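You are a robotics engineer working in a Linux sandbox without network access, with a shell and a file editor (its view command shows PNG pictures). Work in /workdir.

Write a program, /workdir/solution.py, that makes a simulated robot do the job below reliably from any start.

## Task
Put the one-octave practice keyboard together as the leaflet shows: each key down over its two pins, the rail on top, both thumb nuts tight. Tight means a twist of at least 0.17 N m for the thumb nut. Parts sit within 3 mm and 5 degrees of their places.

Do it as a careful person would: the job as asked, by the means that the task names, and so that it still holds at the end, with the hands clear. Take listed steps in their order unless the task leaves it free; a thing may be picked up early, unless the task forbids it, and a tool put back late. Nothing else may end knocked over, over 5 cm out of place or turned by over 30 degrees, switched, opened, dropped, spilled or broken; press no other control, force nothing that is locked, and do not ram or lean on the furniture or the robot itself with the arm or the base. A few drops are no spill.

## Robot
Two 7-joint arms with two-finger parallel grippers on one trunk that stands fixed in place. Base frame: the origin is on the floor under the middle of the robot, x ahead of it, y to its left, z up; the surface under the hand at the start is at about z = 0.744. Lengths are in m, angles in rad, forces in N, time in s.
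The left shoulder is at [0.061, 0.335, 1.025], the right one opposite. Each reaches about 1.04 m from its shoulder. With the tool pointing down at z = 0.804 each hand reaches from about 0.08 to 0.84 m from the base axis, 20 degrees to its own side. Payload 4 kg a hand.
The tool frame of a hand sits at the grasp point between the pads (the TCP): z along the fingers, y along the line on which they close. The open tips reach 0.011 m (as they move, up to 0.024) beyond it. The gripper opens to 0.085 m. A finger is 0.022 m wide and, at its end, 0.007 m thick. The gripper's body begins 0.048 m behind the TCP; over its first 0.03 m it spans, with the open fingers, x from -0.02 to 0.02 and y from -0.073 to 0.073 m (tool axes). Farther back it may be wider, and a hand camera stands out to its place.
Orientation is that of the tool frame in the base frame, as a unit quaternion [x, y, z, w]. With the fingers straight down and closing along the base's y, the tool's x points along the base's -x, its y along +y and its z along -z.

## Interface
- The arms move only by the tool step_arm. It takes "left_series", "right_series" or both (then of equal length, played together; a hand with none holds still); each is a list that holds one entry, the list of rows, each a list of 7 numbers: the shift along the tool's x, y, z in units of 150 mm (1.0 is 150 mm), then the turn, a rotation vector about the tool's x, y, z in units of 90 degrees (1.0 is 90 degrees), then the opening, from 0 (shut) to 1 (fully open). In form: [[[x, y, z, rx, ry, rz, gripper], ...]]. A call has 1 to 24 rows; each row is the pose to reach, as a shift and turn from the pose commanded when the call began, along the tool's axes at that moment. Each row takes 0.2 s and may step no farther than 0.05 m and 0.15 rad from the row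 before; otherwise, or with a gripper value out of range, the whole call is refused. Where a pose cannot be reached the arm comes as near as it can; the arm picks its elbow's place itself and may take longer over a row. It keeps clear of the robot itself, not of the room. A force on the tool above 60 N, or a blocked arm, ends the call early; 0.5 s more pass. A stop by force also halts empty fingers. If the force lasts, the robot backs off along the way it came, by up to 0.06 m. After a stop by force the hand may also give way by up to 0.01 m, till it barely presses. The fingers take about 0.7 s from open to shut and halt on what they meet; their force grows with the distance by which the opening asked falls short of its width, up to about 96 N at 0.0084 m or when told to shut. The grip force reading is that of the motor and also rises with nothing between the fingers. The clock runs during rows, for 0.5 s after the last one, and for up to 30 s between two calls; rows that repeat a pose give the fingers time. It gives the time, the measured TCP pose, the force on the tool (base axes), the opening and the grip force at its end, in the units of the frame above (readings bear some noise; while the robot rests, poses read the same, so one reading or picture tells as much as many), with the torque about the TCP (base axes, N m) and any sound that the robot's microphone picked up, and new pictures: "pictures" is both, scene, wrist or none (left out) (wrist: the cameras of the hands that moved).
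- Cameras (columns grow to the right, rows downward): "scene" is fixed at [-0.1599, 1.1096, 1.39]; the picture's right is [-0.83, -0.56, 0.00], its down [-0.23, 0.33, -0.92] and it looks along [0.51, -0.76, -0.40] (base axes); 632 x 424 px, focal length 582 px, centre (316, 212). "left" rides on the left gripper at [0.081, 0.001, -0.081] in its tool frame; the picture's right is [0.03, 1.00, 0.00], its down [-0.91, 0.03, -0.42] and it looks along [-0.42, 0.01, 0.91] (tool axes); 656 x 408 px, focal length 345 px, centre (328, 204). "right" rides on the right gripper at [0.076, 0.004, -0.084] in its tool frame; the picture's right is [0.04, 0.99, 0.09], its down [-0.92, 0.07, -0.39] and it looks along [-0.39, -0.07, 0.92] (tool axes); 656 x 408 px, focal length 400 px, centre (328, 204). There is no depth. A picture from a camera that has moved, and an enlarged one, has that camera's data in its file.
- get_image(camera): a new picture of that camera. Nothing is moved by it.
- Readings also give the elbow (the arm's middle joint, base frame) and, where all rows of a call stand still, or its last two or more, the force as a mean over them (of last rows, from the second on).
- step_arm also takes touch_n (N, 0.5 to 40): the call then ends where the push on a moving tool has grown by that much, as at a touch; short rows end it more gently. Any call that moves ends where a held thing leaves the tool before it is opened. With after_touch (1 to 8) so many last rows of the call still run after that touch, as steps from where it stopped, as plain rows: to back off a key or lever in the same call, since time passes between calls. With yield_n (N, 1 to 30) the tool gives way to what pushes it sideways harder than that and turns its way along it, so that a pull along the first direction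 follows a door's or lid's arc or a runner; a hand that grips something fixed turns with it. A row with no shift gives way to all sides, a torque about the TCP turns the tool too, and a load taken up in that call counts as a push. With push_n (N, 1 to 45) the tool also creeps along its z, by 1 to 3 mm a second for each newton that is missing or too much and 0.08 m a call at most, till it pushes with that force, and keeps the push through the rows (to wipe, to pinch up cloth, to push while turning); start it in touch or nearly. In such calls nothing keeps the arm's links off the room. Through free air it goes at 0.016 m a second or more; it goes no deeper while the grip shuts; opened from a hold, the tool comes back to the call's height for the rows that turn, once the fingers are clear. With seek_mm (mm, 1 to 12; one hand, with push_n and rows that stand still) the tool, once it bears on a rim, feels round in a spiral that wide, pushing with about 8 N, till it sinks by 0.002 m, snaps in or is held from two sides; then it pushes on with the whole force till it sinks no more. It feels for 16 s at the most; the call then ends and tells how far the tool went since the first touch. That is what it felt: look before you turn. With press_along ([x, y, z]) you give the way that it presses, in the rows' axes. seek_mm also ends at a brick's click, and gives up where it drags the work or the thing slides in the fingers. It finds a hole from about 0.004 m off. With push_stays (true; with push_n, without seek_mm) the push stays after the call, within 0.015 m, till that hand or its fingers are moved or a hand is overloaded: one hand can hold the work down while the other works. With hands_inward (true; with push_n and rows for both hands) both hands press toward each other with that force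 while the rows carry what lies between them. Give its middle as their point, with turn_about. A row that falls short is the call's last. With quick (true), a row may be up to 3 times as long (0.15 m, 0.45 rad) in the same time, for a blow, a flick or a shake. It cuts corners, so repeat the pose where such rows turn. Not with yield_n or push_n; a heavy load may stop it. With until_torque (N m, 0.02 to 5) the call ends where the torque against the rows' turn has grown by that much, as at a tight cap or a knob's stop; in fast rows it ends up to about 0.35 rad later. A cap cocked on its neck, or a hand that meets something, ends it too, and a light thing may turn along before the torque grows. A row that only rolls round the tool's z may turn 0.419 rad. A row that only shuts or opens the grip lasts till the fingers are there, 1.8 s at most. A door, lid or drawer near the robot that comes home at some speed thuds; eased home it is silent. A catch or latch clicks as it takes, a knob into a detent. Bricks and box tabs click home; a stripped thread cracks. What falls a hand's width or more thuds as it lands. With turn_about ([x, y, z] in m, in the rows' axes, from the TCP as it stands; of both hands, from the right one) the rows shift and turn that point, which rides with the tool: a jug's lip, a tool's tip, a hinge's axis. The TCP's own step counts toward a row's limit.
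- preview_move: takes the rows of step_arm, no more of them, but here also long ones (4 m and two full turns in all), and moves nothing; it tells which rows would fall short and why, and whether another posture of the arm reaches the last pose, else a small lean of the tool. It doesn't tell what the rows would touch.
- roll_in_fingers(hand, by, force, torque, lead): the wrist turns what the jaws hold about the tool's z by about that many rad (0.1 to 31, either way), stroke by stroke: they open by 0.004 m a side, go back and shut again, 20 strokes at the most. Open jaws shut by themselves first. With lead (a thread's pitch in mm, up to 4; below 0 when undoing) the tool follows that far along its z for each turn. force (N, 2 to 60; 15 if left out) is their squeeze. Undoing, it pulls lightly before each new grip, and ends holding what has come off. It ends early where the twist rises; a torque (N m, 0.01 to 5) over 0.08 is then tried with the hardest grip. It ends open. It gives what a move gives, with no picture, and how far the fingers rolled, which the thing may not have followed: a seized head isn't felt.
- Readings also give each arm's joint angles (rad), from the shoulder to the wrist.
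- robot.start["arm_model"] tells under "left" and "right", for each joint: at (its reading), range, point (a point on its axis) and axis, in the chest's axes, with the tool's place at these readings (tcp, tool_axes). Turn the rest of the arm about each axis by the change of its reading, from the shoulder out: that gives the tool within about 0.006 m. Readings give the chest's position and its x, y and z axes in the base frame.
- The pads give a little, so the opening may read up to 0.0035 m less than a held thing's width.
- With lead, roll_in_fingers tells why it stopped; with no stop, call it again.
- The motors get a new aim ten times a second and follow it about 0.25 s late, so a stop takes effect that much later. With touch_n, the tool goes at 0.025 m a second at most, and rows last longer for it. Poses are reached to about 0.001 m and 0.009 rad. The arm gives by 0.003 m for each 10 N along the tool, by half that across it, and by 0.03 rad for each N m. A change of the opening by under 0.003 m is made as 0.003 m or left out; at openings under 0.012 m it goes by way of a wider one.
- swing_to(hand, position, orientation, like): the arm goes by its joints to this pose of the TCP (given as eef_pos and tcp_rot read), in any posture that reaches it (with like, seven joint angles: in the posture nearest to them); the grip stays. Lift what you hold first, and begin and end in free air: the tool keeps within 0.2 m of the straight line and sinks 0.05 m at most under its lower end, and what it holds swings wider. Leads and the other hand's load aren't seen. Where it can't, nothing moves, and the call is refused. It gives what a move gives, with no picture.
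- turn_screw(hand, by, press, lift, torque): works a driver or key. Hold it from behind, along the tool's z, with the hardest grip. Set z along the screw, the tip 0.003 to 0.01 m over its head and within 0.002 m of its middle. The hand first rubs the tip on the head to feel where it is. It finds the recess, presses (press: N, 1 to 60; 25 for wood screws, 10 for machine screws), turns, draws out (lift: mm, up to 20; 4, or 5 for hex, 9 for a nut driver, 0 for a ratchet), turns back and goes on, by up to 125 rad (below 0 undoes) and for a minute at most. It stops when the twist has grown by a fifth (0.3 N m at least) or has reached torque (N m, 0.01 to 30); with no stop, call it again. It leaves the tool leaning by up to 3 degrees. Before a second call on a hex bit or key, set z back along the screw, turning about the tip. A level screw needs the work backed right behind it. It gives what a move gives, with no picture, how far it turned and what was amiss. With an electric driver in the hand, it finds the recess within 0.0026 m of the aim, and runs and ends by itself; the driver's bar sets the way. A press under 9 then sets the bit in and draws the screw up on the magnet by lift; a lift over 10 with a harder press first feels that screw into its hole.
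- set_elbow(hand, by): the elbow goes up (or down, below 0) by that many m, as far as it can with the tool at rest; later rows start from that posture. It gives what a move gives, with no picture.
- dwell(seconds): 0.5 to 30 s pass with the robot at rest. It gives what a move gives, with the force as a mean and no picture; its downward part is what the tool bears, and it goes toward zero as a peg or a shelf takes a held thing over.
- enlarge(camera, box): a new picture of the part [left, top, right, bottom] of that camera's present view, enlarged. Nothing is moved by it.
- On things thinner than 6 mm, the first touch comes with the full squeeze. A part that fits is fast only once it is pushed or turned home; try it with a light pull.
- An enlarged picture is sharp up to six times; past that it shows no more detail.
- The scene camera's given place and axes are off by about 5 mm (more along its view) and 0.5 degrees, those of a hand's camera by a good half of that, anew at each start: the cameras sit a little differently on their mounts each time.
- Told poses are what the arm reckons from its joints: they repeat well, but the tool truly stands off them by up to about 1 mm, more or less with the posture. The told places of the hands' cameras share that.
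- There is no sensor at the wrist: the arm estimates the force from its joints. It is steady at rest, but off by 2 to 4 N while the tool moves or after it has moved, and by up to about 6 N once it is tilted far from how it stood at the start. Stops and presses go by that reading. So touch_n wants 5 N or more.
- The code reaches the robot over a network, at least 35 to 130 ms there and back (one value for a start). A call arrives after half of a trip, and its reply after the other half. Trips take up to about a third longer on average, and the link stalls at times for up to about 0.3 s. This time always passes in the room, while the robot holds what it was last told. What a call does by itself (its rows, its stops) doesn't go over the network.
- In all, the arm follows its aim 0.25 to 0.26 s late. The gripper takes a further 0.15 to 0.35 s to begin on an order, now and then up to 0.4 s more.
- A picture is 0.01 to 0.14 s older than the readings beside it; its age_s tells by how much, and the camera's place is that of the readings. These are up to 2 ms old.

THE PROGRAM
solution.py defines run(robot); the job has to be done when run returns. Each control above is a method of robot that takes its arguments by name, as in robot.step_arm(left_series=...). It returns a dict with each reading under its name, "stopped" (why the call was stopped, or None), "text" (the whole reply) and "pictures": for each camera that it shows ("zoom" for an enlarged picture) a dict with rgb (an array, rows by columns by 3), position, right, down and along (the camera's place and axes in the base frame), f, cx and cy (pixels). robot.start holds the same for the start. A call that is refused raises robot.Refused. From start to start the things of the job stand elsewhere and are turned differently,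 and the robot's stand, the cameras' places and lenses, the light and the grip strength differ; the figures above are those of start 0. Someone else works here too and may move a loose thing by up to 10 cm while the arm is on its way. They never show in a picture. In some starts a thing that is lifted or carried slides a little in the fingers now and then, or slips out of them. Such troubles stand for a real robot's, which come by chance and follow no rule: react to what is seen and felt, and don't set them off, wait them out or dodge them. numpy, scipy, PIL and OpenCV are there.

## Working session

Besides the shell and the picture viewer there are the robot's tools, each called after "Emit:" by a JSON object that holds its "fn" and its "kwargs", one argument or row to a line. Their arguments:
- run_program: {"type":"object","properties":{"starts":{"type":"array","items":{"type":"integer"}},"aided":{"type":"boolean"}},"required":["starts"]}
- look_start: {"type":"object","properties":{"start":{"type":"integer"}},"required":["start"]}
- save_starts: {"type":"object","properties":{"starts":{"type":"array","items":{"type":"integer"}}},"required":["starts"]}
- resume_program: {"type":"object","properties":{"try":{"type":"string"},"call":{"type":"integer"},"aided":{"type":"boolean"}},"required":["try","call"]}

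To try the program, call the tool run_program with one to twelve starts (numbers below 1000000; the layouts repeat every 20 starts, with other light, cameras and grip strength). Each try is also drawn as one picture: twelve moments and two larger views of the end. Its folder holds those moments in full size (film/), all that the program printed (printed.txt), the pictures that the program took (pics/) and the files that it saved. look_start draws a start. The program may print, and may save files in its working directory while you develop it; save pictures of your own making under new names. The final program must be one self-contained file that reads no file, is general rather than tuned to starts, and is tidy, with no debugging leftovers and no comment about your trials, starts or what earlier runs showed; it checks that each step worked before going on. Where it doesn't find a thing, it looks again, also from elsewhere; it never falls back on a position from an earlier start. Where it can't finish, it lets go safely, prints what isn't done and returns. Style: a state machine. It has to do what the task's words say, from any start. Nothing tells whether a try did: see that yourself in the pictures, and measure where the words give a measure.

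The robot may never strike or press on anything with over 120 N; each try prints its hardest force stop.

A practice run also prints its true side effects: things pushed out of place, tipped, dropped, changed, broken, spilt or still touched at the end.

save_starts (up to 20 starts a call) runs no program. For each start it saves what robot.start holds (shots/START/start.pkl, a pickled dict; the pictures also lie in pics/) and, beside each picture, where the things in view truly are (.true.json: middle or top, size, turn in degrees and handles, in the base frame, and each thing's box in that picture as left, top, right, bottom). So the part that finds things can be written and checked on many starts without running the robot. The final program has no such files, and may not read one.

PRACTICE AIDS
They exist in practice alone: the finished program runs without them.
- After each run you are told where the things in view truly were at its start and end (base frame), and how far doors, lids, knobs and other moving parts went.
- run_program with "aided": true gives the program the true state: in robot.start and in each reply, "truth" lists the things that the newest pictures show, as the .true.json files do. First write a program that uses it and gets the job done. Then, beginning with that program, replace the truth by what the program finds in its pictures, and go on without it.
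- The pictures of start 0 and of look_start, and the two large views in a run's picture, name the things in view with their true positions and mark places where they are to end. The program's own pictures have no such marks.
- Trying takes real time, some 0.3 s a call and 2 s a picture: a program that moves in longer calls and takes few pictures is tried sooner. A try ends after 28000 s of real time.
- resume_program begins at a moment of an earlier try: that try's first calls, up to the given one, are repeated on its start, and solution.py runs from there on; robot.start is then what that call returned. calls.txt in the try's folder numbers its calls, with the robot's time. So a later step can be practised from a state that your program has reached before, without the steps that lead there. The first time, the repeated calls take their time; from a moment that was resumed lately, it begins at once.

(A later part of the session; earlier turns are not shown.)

```bash
cd /workdir && cat src/00_head.py src/10_shapes.py
```

```text
"""Assembles the one-octave practice keyboard: twelve keys, the rail and two thumb nuts.

The parts are found in the hand cameras' pictures by fitting their shapes to colours and edges. The
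cameras are calibrated on the keyboard frame. A state machine then takes the parts in the leaflet's
order, measures each in the fingers, sets it on its pins or studs and checks that it sits there.
"""
import colorsys
import itertools
from collections import Counter, namedtuple
from enum import Enum
from functools import cached_property

import cv2
import numpy as np
from scipy import ndimage
from scipy.spatial.transform import Rotation

MM = 0.001
X, Y, Z = np.eye(3)
RANDOM = np.random.default_rng(0)


# ---------------------------------------------------------------------------------------- geometry

def unit(v):
    return v / np.maximum(np.linalg.norm(v, axis=-1, keepdims=True), 1e-12)


def turn(vector):
    """The rotation matrix of a rotation vector (or of an array of them)."""
    return Rotation.from_rotvec(vector).as_matrix()


def rotvec(matrix):
    return Rotation.from_matrix(matrix).as_rotvec()


def wrap(angle):
    return (angle + np.pi) % (2 * np.pi) - np.pi


def heading(v):
    return np.arctan2(v[1], v[0])


def mm(*values):
    return np.array(values, float) * MM


class Pose:
    """A rigid placement: the axes R and the origin p."""

    def __init__(self, R=None, p=(0, 0, 0)):
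        self.R = np.eye(3) if R is None else np.array(R, float)
        self.p = np.array(p, float)

    def __call__(self, points):
        return points @ self.R.T + self.p

    def __matmul__(self, other):
        return Pose(self.R @ other.R, self(other.p))

    def inv(self):
        return Pose(self.R.T, -self.p @ self.R)

    def shifted(self, by):
        return Pose(self.R, self.p + by)

    def turned(self, vector, about=None):
        about = self.p if about is None else about
        R = turn(vector)
        return Pose(R @ self.R, about + R @ (self.p - about))

    def minus(self, other):
        """The shift and the turn that lead from the other pose to this one."""
        return np.r_[self.p - other.p, rotvec(self.R @ other.R.T)]

    def plus(self, step):
        return Pose(turn(step[3:]) @ self.R, self.p + step[:3])


# ------------------------------------------------------------------------------------------- parts
# Sizes are in mm at scale 1. x runs from the front of the keyboard to its rear and is 0 at the
# balance pins, y runs to the left, z up from a part's underside.

WOOD, WHITE, BLACK, BROWN, BRASS, FELT, SHADE, TABLE = range(8)

HEAD_PITCH = 22.63
PIN_Y = np.r_[3.5 - (np.arange(5) + 0.5) * 3 / 5, 0.5 - (np.arange(7) + 0.5) * 4 / 7] * HEAD_PITCH
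WHITE_SEATS = dict(C=0, D=2, E=4, F=5, G=7, A=9, B=11)
HEAD_Y = {note: (3 - k) * HEAD_PITCH - PIN_Y[seat] for k, (note, seat) in enumerate(WHITE_SEATS.items())}
WEIGHT_X = dict(C=87.6, D=85.6, E=83.7, F=81.8, G=79.8, A=77.9, B=75.9, black=82.0)
STICKER_X = -135.7
STICKER_HUE = dict(C=359, D=30, E=54, F=129, G=189, A=229, B=290)
REAR_PIN_X, PIN_TOP, BED, CHEEK_TOP = 106.0, 57.0, 24.3, 42.0
STUD_X, STUD_Y, STUD_TOP, THREAD_TOP = -22.3, 90.8, 70.6, 64.3
KEY_HALF, KEY_TOP, RAIL_TOP, NUT_RADIUS, NUT_TOP, COLLAR = 6.0, 15.1, 17.0, 11.7, 14.1, 4.0


class Shape:
    """What a part looks like: points along its edges, spots on its faces, and solid boxes."""

    def __init__(self, telltale):
        self.telltale, self.edges, self.spots, self.boxes = telltale, [], [], []

    def edge(self, a, b, face, other_face, radius=0.0):
        a, b = np.array(a, float), np.array(b, float)
        count = int(np.ceil(1.3 * np.linalg.norm(b - a) ** 0.6))
        for t in np.arange(1, count + 1) / (count + 1):
            self.edges.append(np.r_[(a + (b - a) * t) * MM, unit(b - a), face, other_face, radius * MM])

    def outline(self, x, y, z, faces=(Z, Z, Z, Z), up=Z):
        corners = [(x[0], y[0], z), (x[1], y[0], z), (x[1], y[1], z), (x[0], y[1], z)]
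        for k in range(4):
            self.edge(corners[k], corners[(k + 1) % 4], up, faces[k])

    def stripe(self, x, y, z):
        for at in x:
            self.edge((at, y[0], z), (at, y[1], z), Z, Z)

    def ring(self, x, y, z, radius, count, up=Z, solid=False):
        for angle in np.arange(count) * 2 * np.pi / count:
            out = np.array([np.cos(angle), np.sin(angle), 0])
            self.edges.append(np.r_[mm(x, y, z) + out * radius * MM, np.cross(Z, out), up, out if solid else up, 0])

    def rod(self, x, y, z, radius):
        for side in (-radius, radius):
            self.edge((x, y, z[0]), (x, y, z[1]), Z, -Z, side)

    def paint(self, material, xs, ys, zs, face=Z):
        for point in itertools.product(*map(np.atleast_1d, (xs, ys, zs))):
            self.spots.append(np.r_[mm(*point), face, material])

    def coat(self, material, xs, y, z):
        """Spots along the middle of the four long faces of a box."""
        for side, k in ((-1, 0), (1, 1)):
            self.paint(material, xs, y[k], np.mean(z), Y * side)
            self.paint(material, xs, np.mean(y), z[k], Z * side)

    def solid(self, x, y, z):
        self.boxes.append(np.transpose([x, y, z]) * MM)

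    def box(self, x, y, z):
        self.solid(x, y, z)
        self.outline(x, y, z[1], (-Y, X, Y, -X))
        if z[0] == 0:
            self.outline(x, y, 0, (-Y, X, Y, -X), -Z)
        for i, j in itertools.product((0, 1), repeat=2):
            self.edge((x[i], y[j], z[0]), (x[i], y[j], z[1]), X * (2 * i - 1), Y * (2 * j - 1))

    def slot(self, x, half, top):
        for z, up in ((top, Z), (0, -Z)):
            self.outline((x - half, x + half), (-2.05, 2.05), z, (up,) * 4, up)

    def done(self):
        self.edges, self.spots, self.boxes = map(np.array, (self.edges, self.spots, self.boxes))
        return self

    def joined(self, other, pose):
        """This shape with the colours and the solids of another one that sits on it."""
        both = Shape(self.telltale)
        both.edges = self.edges
        both.spots = np.r_[self.spots, np.c_[pose(other.spots[:, :3]), other.spots[:, 3:6] @ pose.R.T, other.spots[:, 6]]]
        both.boxes = np.r_[self.boxes, np.sort(pose(other.boxes), axis=1)]
        return both

    @cached_property
    def skin(self):
        return surface_points(self.boxes)


def surface_points(boxes, spacing=4 * MM):
    points = []
    for low, high in boxes:
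        grid = np.stack(np.meshgrid(*(np.linspace(a, b, int((b - a) / spacing) + 2) for a, b in zip(low, high))), -1)
        points.append(grid[((grid == low) | (grid == high)).any(-1)])
    return np.concatenate(points)


def box_distance(points, boxes):
    """How far each point is from the nearest of the boxes; below 0 inside one."""
    out = np.maximum(boxes[:, 0] - points[..., None, :], points[..., None, :] - boxes[:, 1])
    return (np.linalg.norm(np.maximum(out, 0), axis=-1) + np.minimum(out.max(-1), 0)).min(-1)


def key_shape(name):
    shape = Shape(BLACK if name == "black" else WHITE)
    width, height = (-KEY_HALF, KEY_HALF), (0, KEY_TOP)
    weight = WEIGHT_X[name]
    shape.box((weight - 11.3, weight + 11.3), (-5.2, 5.2), (KEY_TOP - 0.5, 22.5))
    shape.coat(BRASS, weight + np.array([-7, 0, 7]), (-5.2, 5.2), (KEY_TOP, 22.5))
    shape.coat(WOOD, [-24, -18, 18, 30, 42, 54], width, height)
    shape.slot(REAR_PIN_X, 4.0, KEY_TOP)
    if name == "black":
        shape.box((-32.4, 115.3), width, height)
        shape.box((-104, -31.9), width, height)
        shape.solid((-100, -31.9), (-4.8, 4.8), (KEY_TOP - 0.5, 26.6))
        shape.outline((-99.1, -31.9), (-4.8, 4.8), 26.6, (-Y, X, Y, -X))
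        shape.coat(BLACK, np.linspace(-96, -35, 7), width, (0, 26.6))
        shape.slot(0, 2.7, KEY_TOP)
    else:
        y = HEAD_Y[name]
        shape.box((-106.3, 115.3), width, height)
        shape.box((-148.9, -105.8), (y - 10.7, y + 10.7), height)
        shape.box((-12.5, 12.5), width, (KEY_TOP - 0.5, 24.7))
        shape.stripe([-29.8], width, KEY_TOP)
        shape.ring(STICKER_X, y, KEY_TOP, 7.0, 12)
        shape.coat(WHITE, [-146, -124, -117, -110], (y - 10.7, y + 10.7), height)
        shape.paint(WHITE, np.linspace(-96, -33, 6), 0, KEY_TOP)
        shape.slot(0, 2.7, 24.7)
    return shape.done()


def rail_shape():
    shape = Shape(BROWN)
    shape.box((-100.1, 100.1), (-7.1, 7.1), (0, RAIL_TOP))
    shape.coat(BROWN, np.r_[-97, np.linspace(-80, 80, 9), 97], (-7.1, 7.1), (0, RAIL_TOP))
    for x, (z, up) in itertools.product((-STUD_Y, STUD_Y), ((0, -Z), (RAIL_TOP, Z))):
        shape.ring(x, 0, z, 3.4, 12, up)
    return shape.done()


def nut_shape():
    shape = Shape(BRASS)
    for x, y in ((11.1, 3.5), (8.3, 8.3), (3.5, 11.1)):
        shape.solid((-x, x), (-y, y), (COLLAR, NUT_TOP))
    shape.solid((-4.2, 4.2), (-4.2, 4.2), (0, NUT_TOP))
    shape.rod(0, 0, (COLLAR, NUT_TOP), NUT_RADIUS)
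    shape.rod(0, 0, (0, COLLAR), 6.0)
    shape.ring(0, 0, 0, 6.0, 16, -Z, solid=True)
    for z, bore_z, up in ((COLLAR, 0, -Z), (NUT_TOP, NUT_TOP, Z)):
        shape.ring(0, 0, z, NUT_RADIUS, 31, up, solid=True)
        shape.ring(0, 0, bore_z, 3.2, 16, up)
    for angle in np.arange(10) * np.pi / 5:
        out = np.array([np.cos(angle), np.sin(angle), 0])
        shape.paint(BRASS, *out[:2] * NUT_RADIUS, [7, 11], out)
        shape.paint(BRASS, *out[:2] * 8, NUT_TOP)
        shape.paint(BRASS, *out[:2] * 9, COLLAR, -Z)
    return shape.done()


def frame_shape():
    shape = Shape(FELT)
    inside, across = (-80.4, 80.4), np.linspace(-66, 66, 5)
    shape.solid((-160, 119), (-81, 81), (0, 16))
    for side in (-1, 1):
        shape.box((-159.8, 118.5), sorted((80.4 * side, 99.7 * side)), (0, CHEEK_TOP))
        shape.paint(BROWN, np.linspace(-150, 110, 7), 90 * side, CHEEK_TOP)
        shape.rod(STUD_X, STUD_Y * side, (CHEEK_TOP, STUD_TOP - 1), 2.9)
        shape.ring(STUD_X, STUD_Y * side, STUD_TOP, 2.1, 10)
        shape.solid((STUD_X - 2.1, STUD_X + 2.1), (STUD_Y * side - 2.1, STUD_Y * side + 2.1), (CHEEK_TOP, STUD_TOP))
    for x, z in (((-142.2, -127.8), 18.8), ((-100.5, -88.5), 19.6), ((95.3, 115.3), 22.9)):
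        shape.stripe(x, inside, z)
        shape.paint(FELT, x[0] + 6, across, z)
    shape.stripe((-8.4, 8.4), inside, 21.9)
    shape.stripe((-160, -150.8), inside, 22.9)
    shape.paint(WOOD, [-114, -75, -35, 35, 75], across[::2], 16)
    for y in PIN_Y:
        shape.ring(0, y, 23.4, 4.9, 10)
        for x, top in ((0, PIN_TOP), (REAR_PIN_X, 51.1)):
            shape.rod(x, y, (BED, top - 2), 1.55)
            shape.ring(x, y, top, 0.75, 4)
            shape.solid((x - 1.2, x + 1.2), (y - 1.2, y + 1.2), (16, top))
    for y in np.arange(-3, 4) * HEAD_PITCH:
        shape.outline((-159.5, -152.3), (y - 6.9, y + 6.9), 22.9)
    return shape.done()


SHAPES = {name: key_shape(name) for name in WEIGHT_X}
SHAPES.update(rail=rail_shape(), nut=nut_shape(), frame=frame_shape())


class Part:
    """A shape at a place. All parts share the scale that is measured on the frame."""

    def __init__(self, name, pose, scale, shape=None):
        self.name, self.pose, self.scale, self.shape = name, pose, scale, shape or SHAPES[name]

    def at(self, pose):
        return Part(self.name, pose, self.scale, self.shape)

    @cached_property
    def skin(self):
        return self.pose(self.shape.skin * self.scale)

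    def point(self, x, y, z):
        return self.pose(mm(x, y, z) * self.scale)

    def hides(self, points, eye):
        """Which of the points lie behind this part as seen from the eye."""
        back = self.pose.inv()
        start = back(points)[:, None] / self.scale
        way = back(eye) / self.scale - start + 1e-12
        near = (self.shape.boxes[:, 0] + 0.2 * MM - start) / way
        far = (self.shape.boxes[:, 1] - 0.2 * MM - start) / way
        return (np.maximum(np.minimum(near, far).max(2), 0) < np.maximum(near, far).min(2)).any(1)

    def overlaps(self, other, share):
        """Whether more than that share of this part's core lies in the other part."""
        low, high = self.shape.boxes.transpose(1, 0, 2)
        core = (low + high) / 2 + np.linspace(-0.45, 0.45, 9)[:, None, None] * (high - low) * X
        core = (other.pose.inv() @ self.pose)(core * self.scale)
        return np.mean(box_distance(core, other.shape.boxes * other.scale) < 1.5 * MM) > share
```

```bash
cd /workdir && cat src/20_view.py src/25_find.py
```

```text
# ---------------------------------------------------------------------------------------- pictures

# For each material the mean and the spread of log(red / green), log(blue / green) and log(brightness).
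LOOKS = np.float32([[0.16, -0.30, 0.05, 0.07, 0.12, 0.20], [0.00, -0.01, 0.33, 0.05, 0.05, 0.18],
                    [-0.02, 0.03, -0.90, 0.06, 0.07, 0.40], [0.20, -0.11, -0.48, 0.08, 0.09, 0.22],
                    [0.18, -0.98, 0.14, 0.09, 0.27, 0.22], [0.75, 0.07, -0.70, 0.17, 0.13, 0.28],
                    [0.27, -0.50, -0.90, 0.11, 0.20, 0.40], [-0.25, 0.18, -0.20, 0.13, 0.12, 0.30]])


def fingertip(gap):
    """How far the fingertips reach beyond the TCP at this opening."""
    return 0.024 - 0.013 * ((gap - 0.01) / 0.075) ** 2


def finger_boxes(gap):
    """Pads, finger backs and links as boxes (low corner, high corner) in the tool frame."""
    boxes = np.array([[(-11, 0, -40), (11, 7.5, 0)], [(-8, 7, -45), (8, 15, -7)],
                      [(-15, 0, -70), (15, 33, -42)], [(-20, 0, -130), (20, 58, -68)]]) * MM
    boxes += [0, gap / 2, fingertip(gap)]
    return np.concatenate([boxes, np.sort(boxes * [1, -1, 1], axis=1)])


def sample(image, pixels, how=cv2.INTER_LINEAR):
    """The image's values at an array of pixel positions."""
    flat = pixels.reshape(-1, 2).astype(np.float32)
    grid = np.resize(flat, (len(flat) // 512 + 1, 512, 2))
    values = cv2.remap(image, grid, None, how, borderMode=cv2.BORDER_REPLICATE)
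    return values.reshape(-1, *image.shape[2:])[:len(flat)].reshape(pixels.shape[:-1] + image.shape[2:])


def told_pose(picture):
    axes = np.transpose([picture["right"], picture["down"], picture["along"]])
    return Pose(Rotation.from_matrix(axes).as_matrix(), picture["position"])


class Camera:
    """A hand camera: its told place on the tool, and how it truly sits against that."""

    def __init__(self, mount):
        self.mount, self.error = mount, Pose()


class View:
    """One picture of a hand camera."""

    def __init__(self, picture, camera, gap):
        self.camera, self.gap, self.told = camera, gap, told_pose(picture)
        self.f, self.centre = picture["f"], np.array([picture["cx"], picture["cy"]]) - 0.5
        self.image = cv2.GaussianBlur(np.float32(picture["rgb"]), (0, 0), 0.7)
        self.level = np.percentile(self.image.mean(2), 75)
        self.place()

    def place(self, nudge=np.zeros(6)):
        """Sets the camera's pose from its calibration, and masks the fingers and the border."""
        self.pose = (self.told @ self.camera.error).plus(nudge)
        self.tool = self.pose @ (self.camera.mount @ self.camera.error).inv()
        self.free = np.zeros(self.image.shape[:2], np.uint8)
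        self.free[3:-3, 3:-3] = 1
        for box in finger_boxes(self.gap):
            corners = np.array(list(itertools.product(*(box + [[-0.7 * MM], [0.7 * MM]]).T)))
            pixels = self.project(self.tool(corners))[0]
            cv2.fillConvexPoly(self.free, cv2.convexHull(np.int32(pixels)), 0)

    @cached_property
    def materials(self):
        """For each material, a map of how well the pixels agree with it, from -1 to 1."""
        red, green, blue = np.log((self.image + 12) / np.float32(self.level + 12)).transpose(2, 0, 1)
        colour = np.array([red - green, blue - green, (red + green) / 2])
        odds = np.array([(1 + (((colour - look[:3]) / look[3:]) ** 2).sum(0) / 8) ** -5.5 / look[3:].prod() ** 0.6
                         for look in LOOKS[:, :, None, None]])
        return 2 * (odds / odds.sum(0)) ** 0.35 - 1

    @cached_property
    def grain(self):
        """Edge strength and direction at each pixel, as a complex number with twice the edge's angle."""
        slope = cv2.Sobel(self.image, -1, 1, 0) + 1j * cv2.Sobel(self.image, -1, 0, 1)
        return -(slope ** 2).sum(2) / ((np.abs(slope) ** 2).sum(2) + np.float32(0.5 * self.level) ** 2)

    def project(self, points):
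        local = (points - self.pose.p) @ self.pose.R
        depth = np.maximum(local[..., 2], 0.005)
        return local[..., :2] * (self.f / depth)[..., None] + self.centre, depth

    def rays(self, pixels):
        flat = (pixels - self.centre) / self.f
        return np.concatenate([flat, np.ones_like(flat[..., :1])], axis=-1) @ self.pose.R.T

    def on_level(self, pixels, z):
        rays = self.rays(pixels)
        return self.pose.p + rays * (z - self.pose.p[2]) / np.minimum(rays[..., 2:], -0.05)

    def shows(self, points, parts=()):
        seen = sample(self.free, self.project(points)[0], cv2.INTER_NEAREST) > 0
        for part in parts:
            seen[seen] = ~part.hides(points[seen], self.pose.p)
        return seen


def visible_edges(part, view, others=()):
    """The part's edge points that the view shows, and the edges' directions there."""
    points, along, face, other_face, radius = np.split(part.shape.edges, [3, 6, 9, 12], axis=1)
    sight = unit(part.pose.inv()(view.pose.p) / part.scale - points)
    facing = np.maximum((sight * face).sum(1), (sight * other_face).sum(1)) > 0.1
    points = part.pose((points + radius * unit(np.cross(along, sight))) * part.scale)[facing]
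    seen = view.shows(points, [part, *others])
    return points[seen], along[facing][seen] @ part.pose.R.T


def visible_spots(part, view, others=()):
    """The spots on the part's upper faces that the view shows, and their materials."""
    spots, face, material = np.split(part.shape.spots, [3, 6], axis=1)
    spots, face = part.pose(spots * part.scale), face @ part.pose.R.T
    seen = ((unit(view.pose.p - spots) * face).sum(1) > 0.3) & (face[:, 2] > 0.5) & view.shows(spots, [part, *others])
    return spots[seen], material[seen, 0].astype(int)


def match_edges(part, view, reach, others=()):
    """Looks for the part's edges within reach of where they should show.

    Gives the edge points, how their offsets change as they move (pixels per m), their offsets
    (pixels) and weights, which are 0 where no edge shows.
    """
    points, along = visible_edges(part, view, others)
    if not len(points):
        return points, points, np.zeros(0), np.zeros(0)
    pixels, depth = view.project(points)
    tangent = unit(view.project(points + along * 1e-4)[0] - pixels)
    normal = tangent[:, ::-1] * [1, -1]
    slope = np.c_[normal * view.f, -((pixels - view.centre) * normal).sum(1)] @ view.pose.R.T / depth[:, None]
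    span = np.clip(reach * view.f / depth, 1.2, 30)
    steps = np.arange(-int(2.5 * span.max()) - 2, int(2.5 * span.max()) + 3) / 2
    line = pixels[:, None] + steps[:, None] * normal[:, None]
    profile = sum(sample(view.image, line + k * tangent[:, None], cv2.INTER_CUBIC) for k in (-0.7, 0.7)) / 2
    contrast = np.linalg.norm(profile[:, 2:] - profile[:, :-2], axis=2) / view.level
    before, here, after, steps = contrast[:, :-2], contrast[:, 1:-1], contrast[:, 2:], steps[2:-2]
    peak = (here > before) & (here >= after) & (here > 0.035) & (sample(view.free, line[:, 2:-2]) > 0)
    merit = peak * np.sqrt(here) * np.exp(-(steps / span[:, None]) ** 2)
    best = np.arange(len(points)), merit.argmax(1)
    offset = steps[best[1]] + 0.25 * (before - after)[best] / np.minimum((before - 2 * here + after)[best], -1e-6)
    weight = peak[best] * np.minimum(here[best] / 0.15, 1) / (np.maximum(span / 3, 0.5) ** 2 + offset ** 2)
    return points, slope, np.where(peak[best], offset, 99.0), weight


def fit(part, views, reaches, leeway, others=(), guess=None):
    """The part moved so that its edges lie on those in the views.

    The reaches (mm) narrow from round to round; leeway tells how far it may shift (mm) and turn
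    (mrad) from the guess, along and about the base axes.
    """
    guess, stiffness = guess or part.pose, mm(*leeway) ** -2
    for reach in mm(*reaches):
        normal, pull = np.diag(stiffness), stiffness * guess.minus(part.pose)
        for view in views:
            points, slope, offset, weight = match_edges(part, view, reach, others)
            rows = np.c_[slope, np.cross(points - part.pose.p, slope)]
            normal += rows.T @ (rows * weight[:, None]) / 4
            pull += rows.T @ (weight * offset) / 4
        part = part.at(part.pose.plus(np.linalg.solve(normal, pull)))
    return part


def support(part, views, others=()):
    """The share of the part's visible edge points that lie on an edge in the views."""
    hits = []
    for view in views:
        _, slope, offset, _ = match_edges(part, view, 0.7 * MM, others)
        hits.extend(np.abs(offset) < np.maximum(0.8, 0.45 * MM * np.linalg.norm(slope, axis=1)))
    return np.sum(hits) / (len(hits) + 10)


def likeness(part, view, R, p, others=()):
    """How well colours and edges in the view agree with the part at each of many poses like its own."""
    spots, materials = visible_spots(part, view, others)
    edges, along = visible_edges(part, view, others)
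    axes = np.float32(view.pose.R.T @ R).reshape(-1, 3)
    points = np.float32(part.pose.inv()(np.r_[spots, edges]))
    local = (axes @ points.T).reshape(len(R), 3, -1) + np.float32(view.pose.inv()(p))[:, :, None]
    flat = local[:, :2] / np.maximum(local[:, 2:], 0.005)
    height, width = view.free.shape
    column, row = (np.clip(flat[:, k] * view.f + float(view.centre[k] + 0.5), 0, size - 1).astype(int)
                   for k, size in enumerate((width, height)))
    index, count = row * width + column, len(spots)
    free = view.free.take(index)
    colours = view.materials.take(index[:, :count] + materials * height * width)
    way = (axes @ np.float32(along @ part.pose.R).T).reshape(len(R), 3, -1)
    way = way[:, :2] - way[:, 2:] * flat[:, :, count:]
    way = (way[:, 0] - 1j * way[:, 1]) ** 2
    lines = (view.grain.take(index[:, count:]) * way).real / (np.abs(way) + 1e-9)
    return ((colours * free[:, :count]).sum(1) / (count + 4)
            + 2 * (lines * free[:, count:]).sum(1) / (len(edges) + 20)) / 3


def search(part, views, spread, others=(), rounds=6):
    """The best of random poses near the part's, drawn ever closer (mm and mrad, along its own axes)."""
    spread, merit = mm(*spread), 0.0
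    for _ in range(rounds):
        steps = RANDOM.normal(size=(200, 6)) * spread * (RANDOM.random((200, 6)) < 0.7)
        steps[0] = 0
        R, p = part.pose.R @ turn(steps[:, 3:]), part.pose(steps[:, :3])
        merits = sum(likeness(part, view, R, p, others) for view in views)
        best = merits.argmax()
        part, merit, spread = part.at(Pose(R[best], p[best])), merits[best], spread * 0.7
    return part, merit


def calibrate(views, sightings):
    """Fits the frame's pose and scale together with how the cameras truly sit on the hands.

    The sightings are the frame as each view shows it by itself.
    """
    frame = sightings[0].at(Pose(turn(Z * heading(sightings[0].pose.R[:, 0])), sightings[0].pose.p))
    cameras = list(dict.fromkeys(view.camera for view in views))
    leeway = [(50, 50, 50, 1, 1, 200)] + [(4, 4, 4, 6, 6, 6)] * len(cameras) + [(0.4,) * 3 + (0.8,) * 3] * len(views)
    stiffness = np.r_[mm(*np.ravel(leeway)), 0.03] ** -2
    total = np.zeros(len(stiffness))
    sums = total[6:-1].reshape(-1, 6)
    for view, seen, nudge in zip(views, sightings, sums[len(cameras):]):
        nudge[:] = (frame.pose @ seen.pose.inv() @ view.pose).minus(view.told)
        view.place(nudge)
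    for reach in mm(1.5, 2, 2, 1.5, 1, 1, 1):
        normal, pull = np.diag(stiffness), -stiffness * total
        for k, view in enumerate(views):
            points, slope, offset, weight = match_edges(frame, view, reach)
            arm, lever = points - frame.pose.p, np.cross(points - view.pose.p, slope)
            rows = np.zeros((len(points), len(leeway), 6))
            rows[:, 0] = np.c_[slope, np.cross(arm, slope)]
            rows[:, 1 + cameras.index(view.camera)] = -np.c_[slope @ view.pose.R, lever @ view.pose.R]
            rows[:, 1 + len(cameras) + k] = -np.c_[slope, lever]
            rows = np.c_[rows.reshape(len(points), 6 * len(leeway)), (slope * arm).sum(1)]
            normal += rows.T @ (rows * weight[:, None]) / 10
            pull += rows.T @ (weight * offset) / 10
        step = np.linalg.solve(normal, pull)
        total += step
        frame = Part("frame", frame.pose.plus(step[:6]), frame.scale * (1 + step[-1]))
        for camera, error in zip(cameras, sums):
            camera.error = Pose().plus(error)
        for view, nudge in zip(views, sums[len(cameras):]):
            view.place(nudge)
    return frame


# ----------------------------------------------------------------------------------- finding parts

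SURE = 0.62


def guesses(name, scale, view, roll, heights, count=4000):
    """Random poses that put the part's telltale material on pixels of it, and their likeness."""
    shape = SHAPES[name]
    odds = cv2.erode(np.maximum(view.materials[shape.telltale] - 0.2, 0) ** 2 * view.free, np.ones((3, 3)))
    patches = ndimage.label(odds)[0].ravel()
    odds = odds.ravel() / np.sqrt(np.bincount(patches)[patches] + 300) + 1e-12
    rows, columns = np.divmod(RANDOM.choice(len(odds), count, p=odds / odds.sum()), view.free.shape[1])
    grain = ndimage.uniform_filter(view.grain, 19)[rows, columns] ** 0.5
    pixels, z = np.c_[columns, rows], RANDOM.uniform(*heights, (count, 1))
    anchors = view.on_level(pixels, z)
    way = view.on_level(pixels + np.c_[grain.real, grain.imag], z) - anchors
    half_turns = RANDOM.choice({"frame": (0.5, 1.5), "nut": np.arange(0, 2, 0.125)}.get(name, (0, 1)), count)
    lying = turn(X * roll)
    R = turn(np.outer(heading(way.T) + RANDOM.normal(0, 0.03, count) + np.pi * half_turns, Z)) @ lying
    spots = shape.spots[(shape.spots[:, 6] == shape.telltale) & (shape.spots[:, 3:6] @ lying[2] > 0.7), :3]
    p = anchors - np.einsum("nij,nj->ni", R, RANDOM.choice(spots, count) * scale)
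    model = Part(name, Pose(turn(Z * heading(view.pose.R[:, 0])) @ lying, view.on_level(view.centre, z.mean())), scale)
    return R, p, likeness(model, view, R, p)


def sight_frame(frame, view):
    """The frame as this view alone shows it, near where it is expected."""
    frame, _ = search(frame, [view], (8, 8, 12, 10, 10, 25), rounds=8)
    return fit(frame, [view], (3, 3, 2, 2, 1.5, 1, 1), (20, 20, 20, 20, 20, 50))


def find_frame(view, table):
    R, p, merits = guesses("frame", 1.0, view, 0, (table, table + 0.045))
    found = [sight_frame(Part("frame", Pose(R[k], p[k]), 1.0), view) for k in np.argsort(-merits)[:3]]
    return max(found, key=lambda frame: support(frame, [view]))


def sticker_notes(key, views, others=()):
    """The notes that the colour of a white key's sticker may stand for: all, where no view shows it."""
    y = HEAD_Y[key.name]
    patch = np.array([key.point(STICKER_X + dx, y + dy, KEY_TOP) for dx in range(-4, 5) for dy in range(-4, 5)])
    plain = key.point(-115, y, KEY_TOP)
    tints = []
    for view in views:
        if unit(view.pose.p - plain) @ key.pose.R[:, 2] > 0.35 and view.shows(np.r_[patch, [plain]], others).all():
            tint = sample(view.image, view.project(patch)[0]) / sample(view.image + 1, view.project(plain)[0])
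            tints.append(tint[np.argsort(np.ptp(tint, axis=1))[-25:]].mean(0))
    hue, saturation, _ = colorsys.rgb_to_hsv(*np.median(tints or [np.ones(3)], axis=0))
    return [note for note, own in STICKER_HUE.items() if saturation < 0.2 or abs(wrap(np.radians(own - 360 * hue))) < 0.7]


def settle(part, views, others):
    """The part fitted closely from a rough pose, with its note if it is a white key, and the fit's quality."""
    spread = (4, 4, 4, 100, 100, 200) if part.name == "nut" else (8, 3, 3, 150, 30, 20)
    leeway = (6, 6, 6, 200, 200, 200)
    part, _ = search(part, views, spread, others, rounds=4)
    names = [part.name]
    if part.name in STICKER_HUE:
        names = sticker_notes(part, views, others)
    results = []
    for name in names:
        near, _ = search(Part(name, part.pose, part.scale), views, np.multiply(spread, 0.6), others, rounds=4)
        near = fit(near, views, (2, 1.5, 1, 1), leeway, others)
        results.append((near, quality(near, views, others)))
    return max(results, key=lambda result: result[1])


def quality(part, views, others):
    """How surely the views show the part at its place, from 0 to 1: its edges and each of its colours."""
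    agreement = {}
    for view in views:
        spots, materials = visible_spots(part, view, others)
        columns, rows = np.rint(view.project(spots)[0]).astype(int).T
        for material, value in zip(materials, view.materials[materials, rows, columns]):
            agreement.setdefault(material, []).append((value + 1) / 2)
    if part.shape.telltale not in agreement:
        return 0.0
    return support(part, views, others) * np.prod([min(1, 0.2 + 1.3 * np.mean(v)) for v in agreement.values()])


def rolled(part, roll):
    """The part lying on another face, with its upper face where it was."""
    core = part.shape.boxes[0] * part.scale
    R = turn(Z * heading(part.pose.R[:, 0] if part.name != "nut" else np.cross(Z, part.pose.R[:, 2]))) @ turn(X * roll)
    rise = (core[1] - core[0])[[np.abs(part.pose.R[2]).argmax(), np.abs(R[2]).argmax()]] @ [0.5, -0.5]
    return part.at(Pose(R, part.pose(core.mean(0)) - R @ core.mean(0) + Z * rise))


def squared_up(part):
    """A nut or the rail with its axes chosen the usual way; both look the same in several."""
    R = part.pose.R
    if part.name == "nut":
        axis = Z * np.sign(R[2, 2]) if abs(R[2, 2]) > 0.985 else R[:, 2]
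        level = unit(np.cross(Z, axis) + 1e-6 * X)
        R = np.transpose([level, np.cross(axis, level), axis])
    elif part.name == "rail" and R[2, 2] < -0.7:
        R = R @ turn(X * np.pi)
    middle = part.shape.boxes[0].mean(0) * part.scale
    return part.at(Pose(R, part.pose(middle) - R @ middle))


def find_parts(name, frame, views, others, most):
    """Up to so many loose parts of one kind (any white key stands for all), and doubtful sightings of more."""
    table, shape, solids = frame.pose.p[2], SHAPES[name], [frame] + others
    rolls = np.array({"rail": (0, 1), "nut": (0, 1, 2)}.get(name, (0, 1, -1, 2))) * np.pi / 2
    middle = shape.spots[shape.spots[:, 6] == shape.telltale, :3].mean(0) * frame.scale
    pool = []
    for view, roll in itertools.product(views, rolls):
        R, p, merits = guesses(name, frame.scale, view, roll, (table + 0.012, table + 0.07))
        pixels = view.project(R @ middle + p)[0]
        while merits.max() > 0.28:
            k = merits.argmax()
            pool.append((merits[k] * (1.7 if roll == 0 else 1), Part(name, Pose(R[k], p[k]), frame.scale), view, pixels[k]))
            merits[np.linalg.norm(pixels - pixels[k], axis=1) < 14] = 0
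    sure, doubtful = [], []
    for _, part, view, pixel in sorted(pool, key=lambda entry: -entry[0])[:400]:
        if len(sure) >= most or len(doubtful) >= 12:
            break
        if any(np.linalg.norm(view.project(thing.pose(middle))[0] - pixel) < 16 for thing in sure):
            continue
        ray = view.rays(pixel)
        p = part.pose.p + np.outer(np.arange(0.005, 0.085, 0.002) + table - part.pose(middle)[2], ray / ray[2])
        R = np.repeat(part.pose.R[None], len(p), axis=0)
        best = sum(likeness(part, view, R, p) for view in views).argmax()
        part = part.at(Pose(R[best], p[best]))
        if any(part.overlaps(thing, 0.5) for thing in sure + solids):
            continue
        part, value = settle(part, views, solids)
        if value > 0.3 and (part.pose.R[2, 2] < 0.9 or value < 0.72):
            on_each_face = [settle(rolled(part, roll), views, solids) for roll in rolls]
            part, value = max([(part, value)] + on_each_face, key=lambda entry: entry[1])
        if not any(part.overlaps(thing, 0.15) for thing in sure + solids) and part.skin[:, 2].min() > table - 0.006:
            part.value = value
            if value > SURE:
                sure.append(squared_up(part))
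                sure[-1].value = value
            else:
                doubtful.append((value, part))
    return sure, [part for value, part in sorted(doubtful, key=lambda entry: -entry[0]) if value > 0.35]
```

```bash
cd /workdir && cat src/30_hand.py src/40_grips.py
```

```text
# ------------------------------------------------------------------------------------------- hands

WRIST = 0.31
WIDEST = 0.085


class Setback(Exception):
    """Something did not go as expected, and the robot has to take stock again."""


class Slip(Setback):
    """The held part has left the fingers."""


def facing_down(yaw, pitch=0.0):
    """Tool axes with the fingers down and the camera toward the heading; pitch raises its view."""
    return turn(Z * yaw) @ turn(Y * pitch) @ np.diag([1.0, -1.0, -1.0])


class Hand:
    """One arm with its gripper and camera."""

    def __init__(self, robot, name):
        self.robot, self.name = robot, name
        self.side = 1 if name == "left" else -1
        self.shoulder = np.add(robot.start["arm_model"][name]["point"][1], robot.start["chest position"])
        self.home = Pose(facing_down(0), self.shoulder + [0.3, 0.215 * self.side, 0.055])
        self.read(robot.start)
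        self.camera = Camera(self.pose.inv() @ told_pose(robot.start["pictures"][name]))
        self.opening, self.gripping = WIDEST, False

    def read(self, reply):
        self.reply = reply
        self.pose = self.aim = Pose(Rotation.from_quat(reply[self.name + "_tcp_rot"]).as_matrix(),
                                    reply[self.name + "_eef_pos"])
        self.gap = reply[self.name + "_finger_gap"]
        self.roll = reply[self.name + "_joint angles"][6]

    def stretch(self, pose):
        return np.linalg.norm(pose(-Z * WRIST) - self.shoulder)

    def reaches(self, pose, stretch=0.71):
        """Whether the arm gets there with its elbow up and bent."""
        length = self.stretch(pose)
        if not 0.25 < length < stretch:
            return False
        along = (pose(-Z * WRIST) - self.shoulder) / length
        bend = np.arccos((0.314 ** 2 + length ** 2 - 0.421 ** 2) / (2 * 0.314 * length))
        forearm = along * np.cos(bend) - unit(Z - along * along[2]) * np.sin(bend)
        return forearm @ pose.R[:, 2] > np.cos(1.95)

    def play(self, poses, **options):
        """Runs through the poses in one call, and tells whether the tool got to the last one."""
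        steps = [self.aim.inv() @ pose for pose in poses]
        rows = [[*step.p / 0.15, *rotvec(step.R) / (np.pi / 2), np.clip(self.opening / WIDEST, 0, 1)] for step in steps]
        self.read(self.robot.step_arm(**{self.name + "_series": [np.array(rows).tolist()]}, **options))
        miss = self.pose.minus(poses[-1])
        arrived = not self.reply["stopped"] and np.linalg.norm(miss[:3]) < 0.003 and np.linalg.norm(miss[3:]) < 0.02
        if arrived and "push_n" not in options:
            self.aim = poses[-1].plus(0.35 * miss)
        if self.gripping and (self.gap < self.opening + 0.002 or "left the tool" in (self.reply["stopped"] or "")):
            self.gripping = False
            raise Slip("the part slipped out of the fingers")
        return arrived

    def path(self, goals, stride):
        """Poses along straight ways through the goals, turning the way round that the wrist allows."""
        poses, start, roll = [], self.aim, self.roll
        for goal in goals:
            q = Rotation.from_matrix(goal.R @ start.R.T).as_quat()
            spin = wrap(2 * np.arctan2(q[2], q[3]))
            swept = wrap(heading(goal(-Z * WRIST) - self.shoulder) - heading(start(-Z * WRIST) - self.shoulder))
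            if abs(spin) > 0.6 and abs(roll - self.side * (spin - swept)) > np.pi:
                spin += self.side * np.copysign(2 * np.pi, roll - self.side * (spin - swept))
            tilt = rotvec(turn(-Z * spin) @ goal.R @ start.R.T)
            count = int(max(np.linalg.norm(goal.p - start.p) / stride, (abs(spin) + np.linalg.norm(tilt)) / 0.12)) + 1
            for t in np.arange(1, count + 1) / count:
                R = turn(Z * spin * t) @ turn(tilt * t) @ start.R
                wrist_straight = (R - (1 - t) * start.R - t * goal.R)[:, 2] * [WRIST, WRIST, 0]
                pose = Pose(R, start.p + (goal.p - start.p) * t + wrist_straight)
                step = pose.minus(poses[-1] if poses else start)
                poses += [pose.plus(-step / 2), pose] if np.linalg.norm(step[:3]) > 0.045 else [pose]
            start, roll = goal, roll - self.side * (spin - swept)
        return poses

    def move(self, *goals, stride=0.03, **options):
        poses = self.path(goals, stride)
        return all(self.play(poses[k:k + 24], **options) for k in range(0, len(poses), 24))

    def go(self, *goals, stride=0.03):
        """A move through free air that has to succeed; the arm changes its posture if need be."""
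        for goal in goals:
            if np.abs(goal.minus(self.aim)).max() < 1e-4 or self.move(goal, stride=stride):
                continue
            if self.reply["stopped"]:
                raise Setback(self.reply["stopped"])
            if not self.move(goal, stride=stride):
                self.read(self.robot.swing_to(hand=self.name, position=goal.p.tolist(),
                                              orientation=Rotation.from_matrix(goal.R).as_quat().tolist()))
                if not self.move(goal, stride=stride):
                    raise Setback("the arm does not get there")

    def feel(self, goal, force=8):
        """Moves slowly until the goal or a touch, and gives the distance that is left."""
        self.move(goal, stride=0.005, touch_n=force)
        return np.linalg.norm(self.pose.p - goal.p)

    def set_fingers(self, opening):
        self.opening, self.gripping = opening, False
        self.play([self.aim] * 4)

    def squeeze(self, width):
        self.set_fingers(width - 0.0065)
        self.gripping = abs(self.gap - width) < 0.003
        return self.gripping

    def snap(self):
        self.play([self.aim], pictures="wrist")
        pictures = self.reply["pictures"] or self.robot.get_image(camera=self.name)["pictures"]
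        return View(pictures[self.name], self.camera, self.gap)

    def viewpoint(self, target, distance, yaw, pitch=-0.3):
        """A pose within reach from which the camera shows the target."""
        R = facing_down(yaw, pitch)
        pose = Pose(R, target - R @ self.camera.mount(unit(Z - 0.1 * Y) * distance))
        toward_shoulder = unit(np.cross(target - self.shoulder, Z))
        leaning = (pose.turned(toward_shoulder * angle, target) for angle in sorted(np.arange(-0.4, 0.8, 0.05), key=abs))
        return next((pose for pose in leaning if self.reaches(pose, 0.69)), None)


# ---------------------------------------------------------------------------------- choosing grips

Grip = namedtuple("Grip", "tool middle width")          # the tool and the fingertips' middle in the part's frame
Plan = namedtuple("Plan", "cost part hand grip taking opening seat")
PITCHES = (0, -0.15, 0.15, -0.3, 0.3, -0.45, 0.45, -0.6)
HAND_BOXES = np.array([[(-45, -64, -330), (45, 64, -78)], [(40, -35, -125), (108, 35, -62)]]) * MM


def hand_boxes(opening):
    return np.r_[HAND_BOXES, finger_boxes(opening)]


def is_clear(tool, opening, points, ground, room=1.2 * MM):
    """Whether the hand keeps off the points and the ground. The rounded backs of the fingers need no room."""
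    boxes = hand_boxes(opening)
    lowest = tool.p[2] + (boxes * tool.R[2]).min(1).sum(1)
    if lowest[:2].min() < ground + 0.025 or lowest.min() < ground + 0.7 * MM:
        return False
    points = tool.inv()(points)
    points = points[(points[:, 2] < fingertip(opening) + room) & (np.abs(points[:, 1]) < 0.11)]
    points = points[np.abs(points[:, 0]) < np.where(points[:, 2] < -0.06, 0.11, 0.022)]
    return (box_distance(points, boxes) > -0.5 * MM).all() and (box_distance(points, boxes[[2, 6]]) > room).all()


def bar_grips(part, quarters, best_x):
    """Grips across a key or the rail from so many quarter turns off its top, with their costs."""
    boxes = part.shape.boxes * part.scale
    front, rear = boxes[:, 0, 0].min(), boxes[:, 1, 0].max()
    for x, quarter in itertools.product(np.r_[np.linspace(front + 6 * MM, rear - 6 * MM, 24), best_x], quarters):
        across = 1 + quarter % 2
        under_pads = np.clip(x + mm(-14, 0, 14), front, rear)
        cuts = [boxes[(boxes[:, 0, 0] <= at) & (at <= boxes[:, 1, 0])] for at in under_pads]
        widths = [np.ptp(cut[:, :, across]) for cut in cuts]
        if np.ptp(widths) > 0.1 * MM:
            continue
        middle = (cuts[1][:, 0].min(0) + cuts[1][:, 1].max(0)) / 2
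        middle = np.array([x, middle[1], middle[2] if across == 2 else boxes[0, 1, 2] / 2 + 0.5 * MM])
        for way, pitch in itertools.product((1, -1), PITCHES):
            R = turn(X * quarter * np.pi / 2) @ facing_down(heading(X * way), pitch)
            cost = abs(x * way - best_x) * 15 if part.name == "rail" else abs(x - best_x) * 15 + 0.6 * (way < 0)
            yield cost + 3 * abs(pitch), Grip(Pose(R, middle - R[:, 2] * fingertip(widths[1])), middle, widths[1])


def nut_grips(part, pitches):
    """Grips across the nut's head, with their costs."""
    width = 2 * NUT_RADIUS * MM * part.scale
    for yaw, pitch, shy in itertools.product(np.arange(12) * np.pi / 6, pitches, mm(0, 2, 5.5)):
        R, middle = facing_down(yaw, pitch), mm(0, 0, (COLLAR + NUT_TOP) / 2) * part.scale
        tool = Pose(R, middle + R[:, 2] * (3.5 * MM - fingertip(width)) + part.pose.R[2] * shy)
        yield 3 * abs(pitch) + 0.1 * abs(wrap(yaw)) + 250 * shy, Grip(tool, middle, width)


def seating_grips(part):
    """The grips with which the part can be set in its place."""
    if part.name == "nut":
        return nut_grips(part, np.arange(-6, 7) * 0.15)
    return bar_grips(part, [0], 0.025 if part.name == "rail" else 0.035)


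def release_height(tool, width, frame):
    """How far above this pose the hand can open without touching the keyboard, or None."""
    near = frame.skin[np.linalg.norm(frame.skin - tool.p, axis=1) < 0.2]
    clear = (up for up in np.arange(0, 18, 0.5) * MM
             if is_clear(tool.shifted(Z * up), width + 0.005, near, frame.pose.p[2], 0.8 * MM)
             and is_clear(tool.shifted(Z * up), width, near, frame.pose.p[2], 0.8 * MM))
    return next(clear, None)


def usable_seat(hand, part, grip, seats, frame):
    """Of the equal seats (in the frame's own axes) one in which the hand can set the part, or None."""
    for seat in sorted(seats, key=lambda seat: -np.trace(frame.pose.R @ seat.R @ part.pose.R.T)):
        tool = frame.pose @ seat @ grip.tool
        if hand.reaches(tool) and hand.reaches(tool.shifted(Z * 0.07)):
            if release_height(tool, grip.width, frame) is not None:
                return seat
    return None


def ways_to_take(part, grips, hands, obstacles, variety):
    """Plans to take the part from where it lies, the cheapest first. The jaws may come at a slant."""
    points = np.concatenate([part.skin] + [thing.skin for thing in obstacles])
    points = points[box_distance(part.pose.inv()(points), part.shape.boxes) < 0.16]
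    ground = part.skin[:, 2].min()
    slants = [0] if part.name == "nut" else [0, -0.2, 0.2, -0.4, 0.4]
    options = [(cost + 5 * abs(slant) + narrow + variety * RANDOM.random(), grip, slant, spare)
               for cost, grip in grips if part.pose.R[2] @ grip.tool.R[:, 2] < -0.4
               for slant in slants for spare, narrow in ((0.011, 0), (0.007, 0.5), (0.0045, 1.5))]
    for cost, grip, slant, spare in sorted(options, key=lambda option: option[0]):
        taking = grip.tool.turned(X * slant, grip.middle)
        tool, opening = part.pose @ taking, grip.width + spare + 0.012 * abs(slant)
        able = [hand for hand in hands if hand.reaches(tool) and hand.reaches(tool.shifted(Z * 0.09))]
        if able and is_clear(tool, opening, points, ground):
            for hand in sorted(able, key=lambda hand: hand.stretch(tool)):
                yield Plan(cost, part, hand, grip, taking, opening, None)


def plan_direct(part, seats, hands, frame, others, variety):
    """A plan to take the part and seat it with one grip, or None."""
    for plan in ways_to_take(part, seating_grips(part), hands, [frame] + others, variety):
        seat = usable_seat(plan.hand, part, plan.grip, seats, frame)
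        if seat is not None:
            return plan._replace(seat=seat)
    return None


def plan_hand_over(giving, taker, seats, frame):
    """A plan for the other hand to take the part, with the part where the two hands meet; or None."""
    giver, place = giving.hand, np.array([min(frame.pose.p[0] - 0.06, 0.44), 0, frame.pose.p[2] + 0.15])
    in_the_way = giving.grip.tool(surface_points(hand_boxes(giving.grip.width + 0.012), 10 * MM))
    turns = [turn(Z * yaw) @ turn(X * roll) for yaw in np.arange(12) * np.pi / 6 for roll in np.arange(16) * np.pi / 8]
    for cost, grip in sorted(seating_grips(giving.part), key=lambda option: option[0]):
        if box_distance(grip.tool.inv()(in_the_way), hand_boxes(grip.width + 0.016)).min() < 0.05:
            continue
        seat = usable_seat(taker, giving.part, grip, seats, frame)
        pointing = np.transpose([giving.grip.tool.R[:, 2], grip.tool.R[:, 2]])
        easy = np.transpose([-0.7 * Z - Y * giver.side, -0.7 * Z - Y * taker.side])
        for R in sorted(turns, key=lambda R: -np.sum(R @ pointing * easy))[:8] if seat else ():
            part = giving.part.at(Pose(R, place - R @ (grip.middle + giving.grip.middle) / 2))
            tools = part.pose @ giving.grip.tool, part.pose @ grip.tool
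            apart = (tools[0](-Z * WRIST) - tools[1](-Z * WRIST))[1] * giver.side > 0.25
            if apart and giver.reaches(tools[0]) and taker.reaches(tools[1]):
                return Plan(cost, part, taker, grip, grip.tool, grip.width + 0.016, seat)
    return None


def plan_tip_over(plan, frame, others):
    """Where to set a nut down again so that it lies a quarter turn nearer to upright, or None."""
    nut, points = plan.part, np.concatenate([thing.skin for thing in [frame] + others])
    hinge, middle, ground = (nut.pose @ plan.grip.tool).R[:, 1], nut.pose(plan.grip.middle), nut.skin[:, 2].min()
    for way in (1, -1):
        tipped = nut.at(nut.pose.turned(hinge * way * np.pi / 2, middle))
        rest = tipped.pose.shifted(Z * (ground - tipped.skin[:, 2].min()))
        tool = rest @ plan.grip.tool
        if rest.R[2, 2] > nut.pose.R[2, 2] + 0.7 and plan.hand.reaches(tool) and is_clear(tool, plan.opening, points, ground):
            return rest
    return None
```

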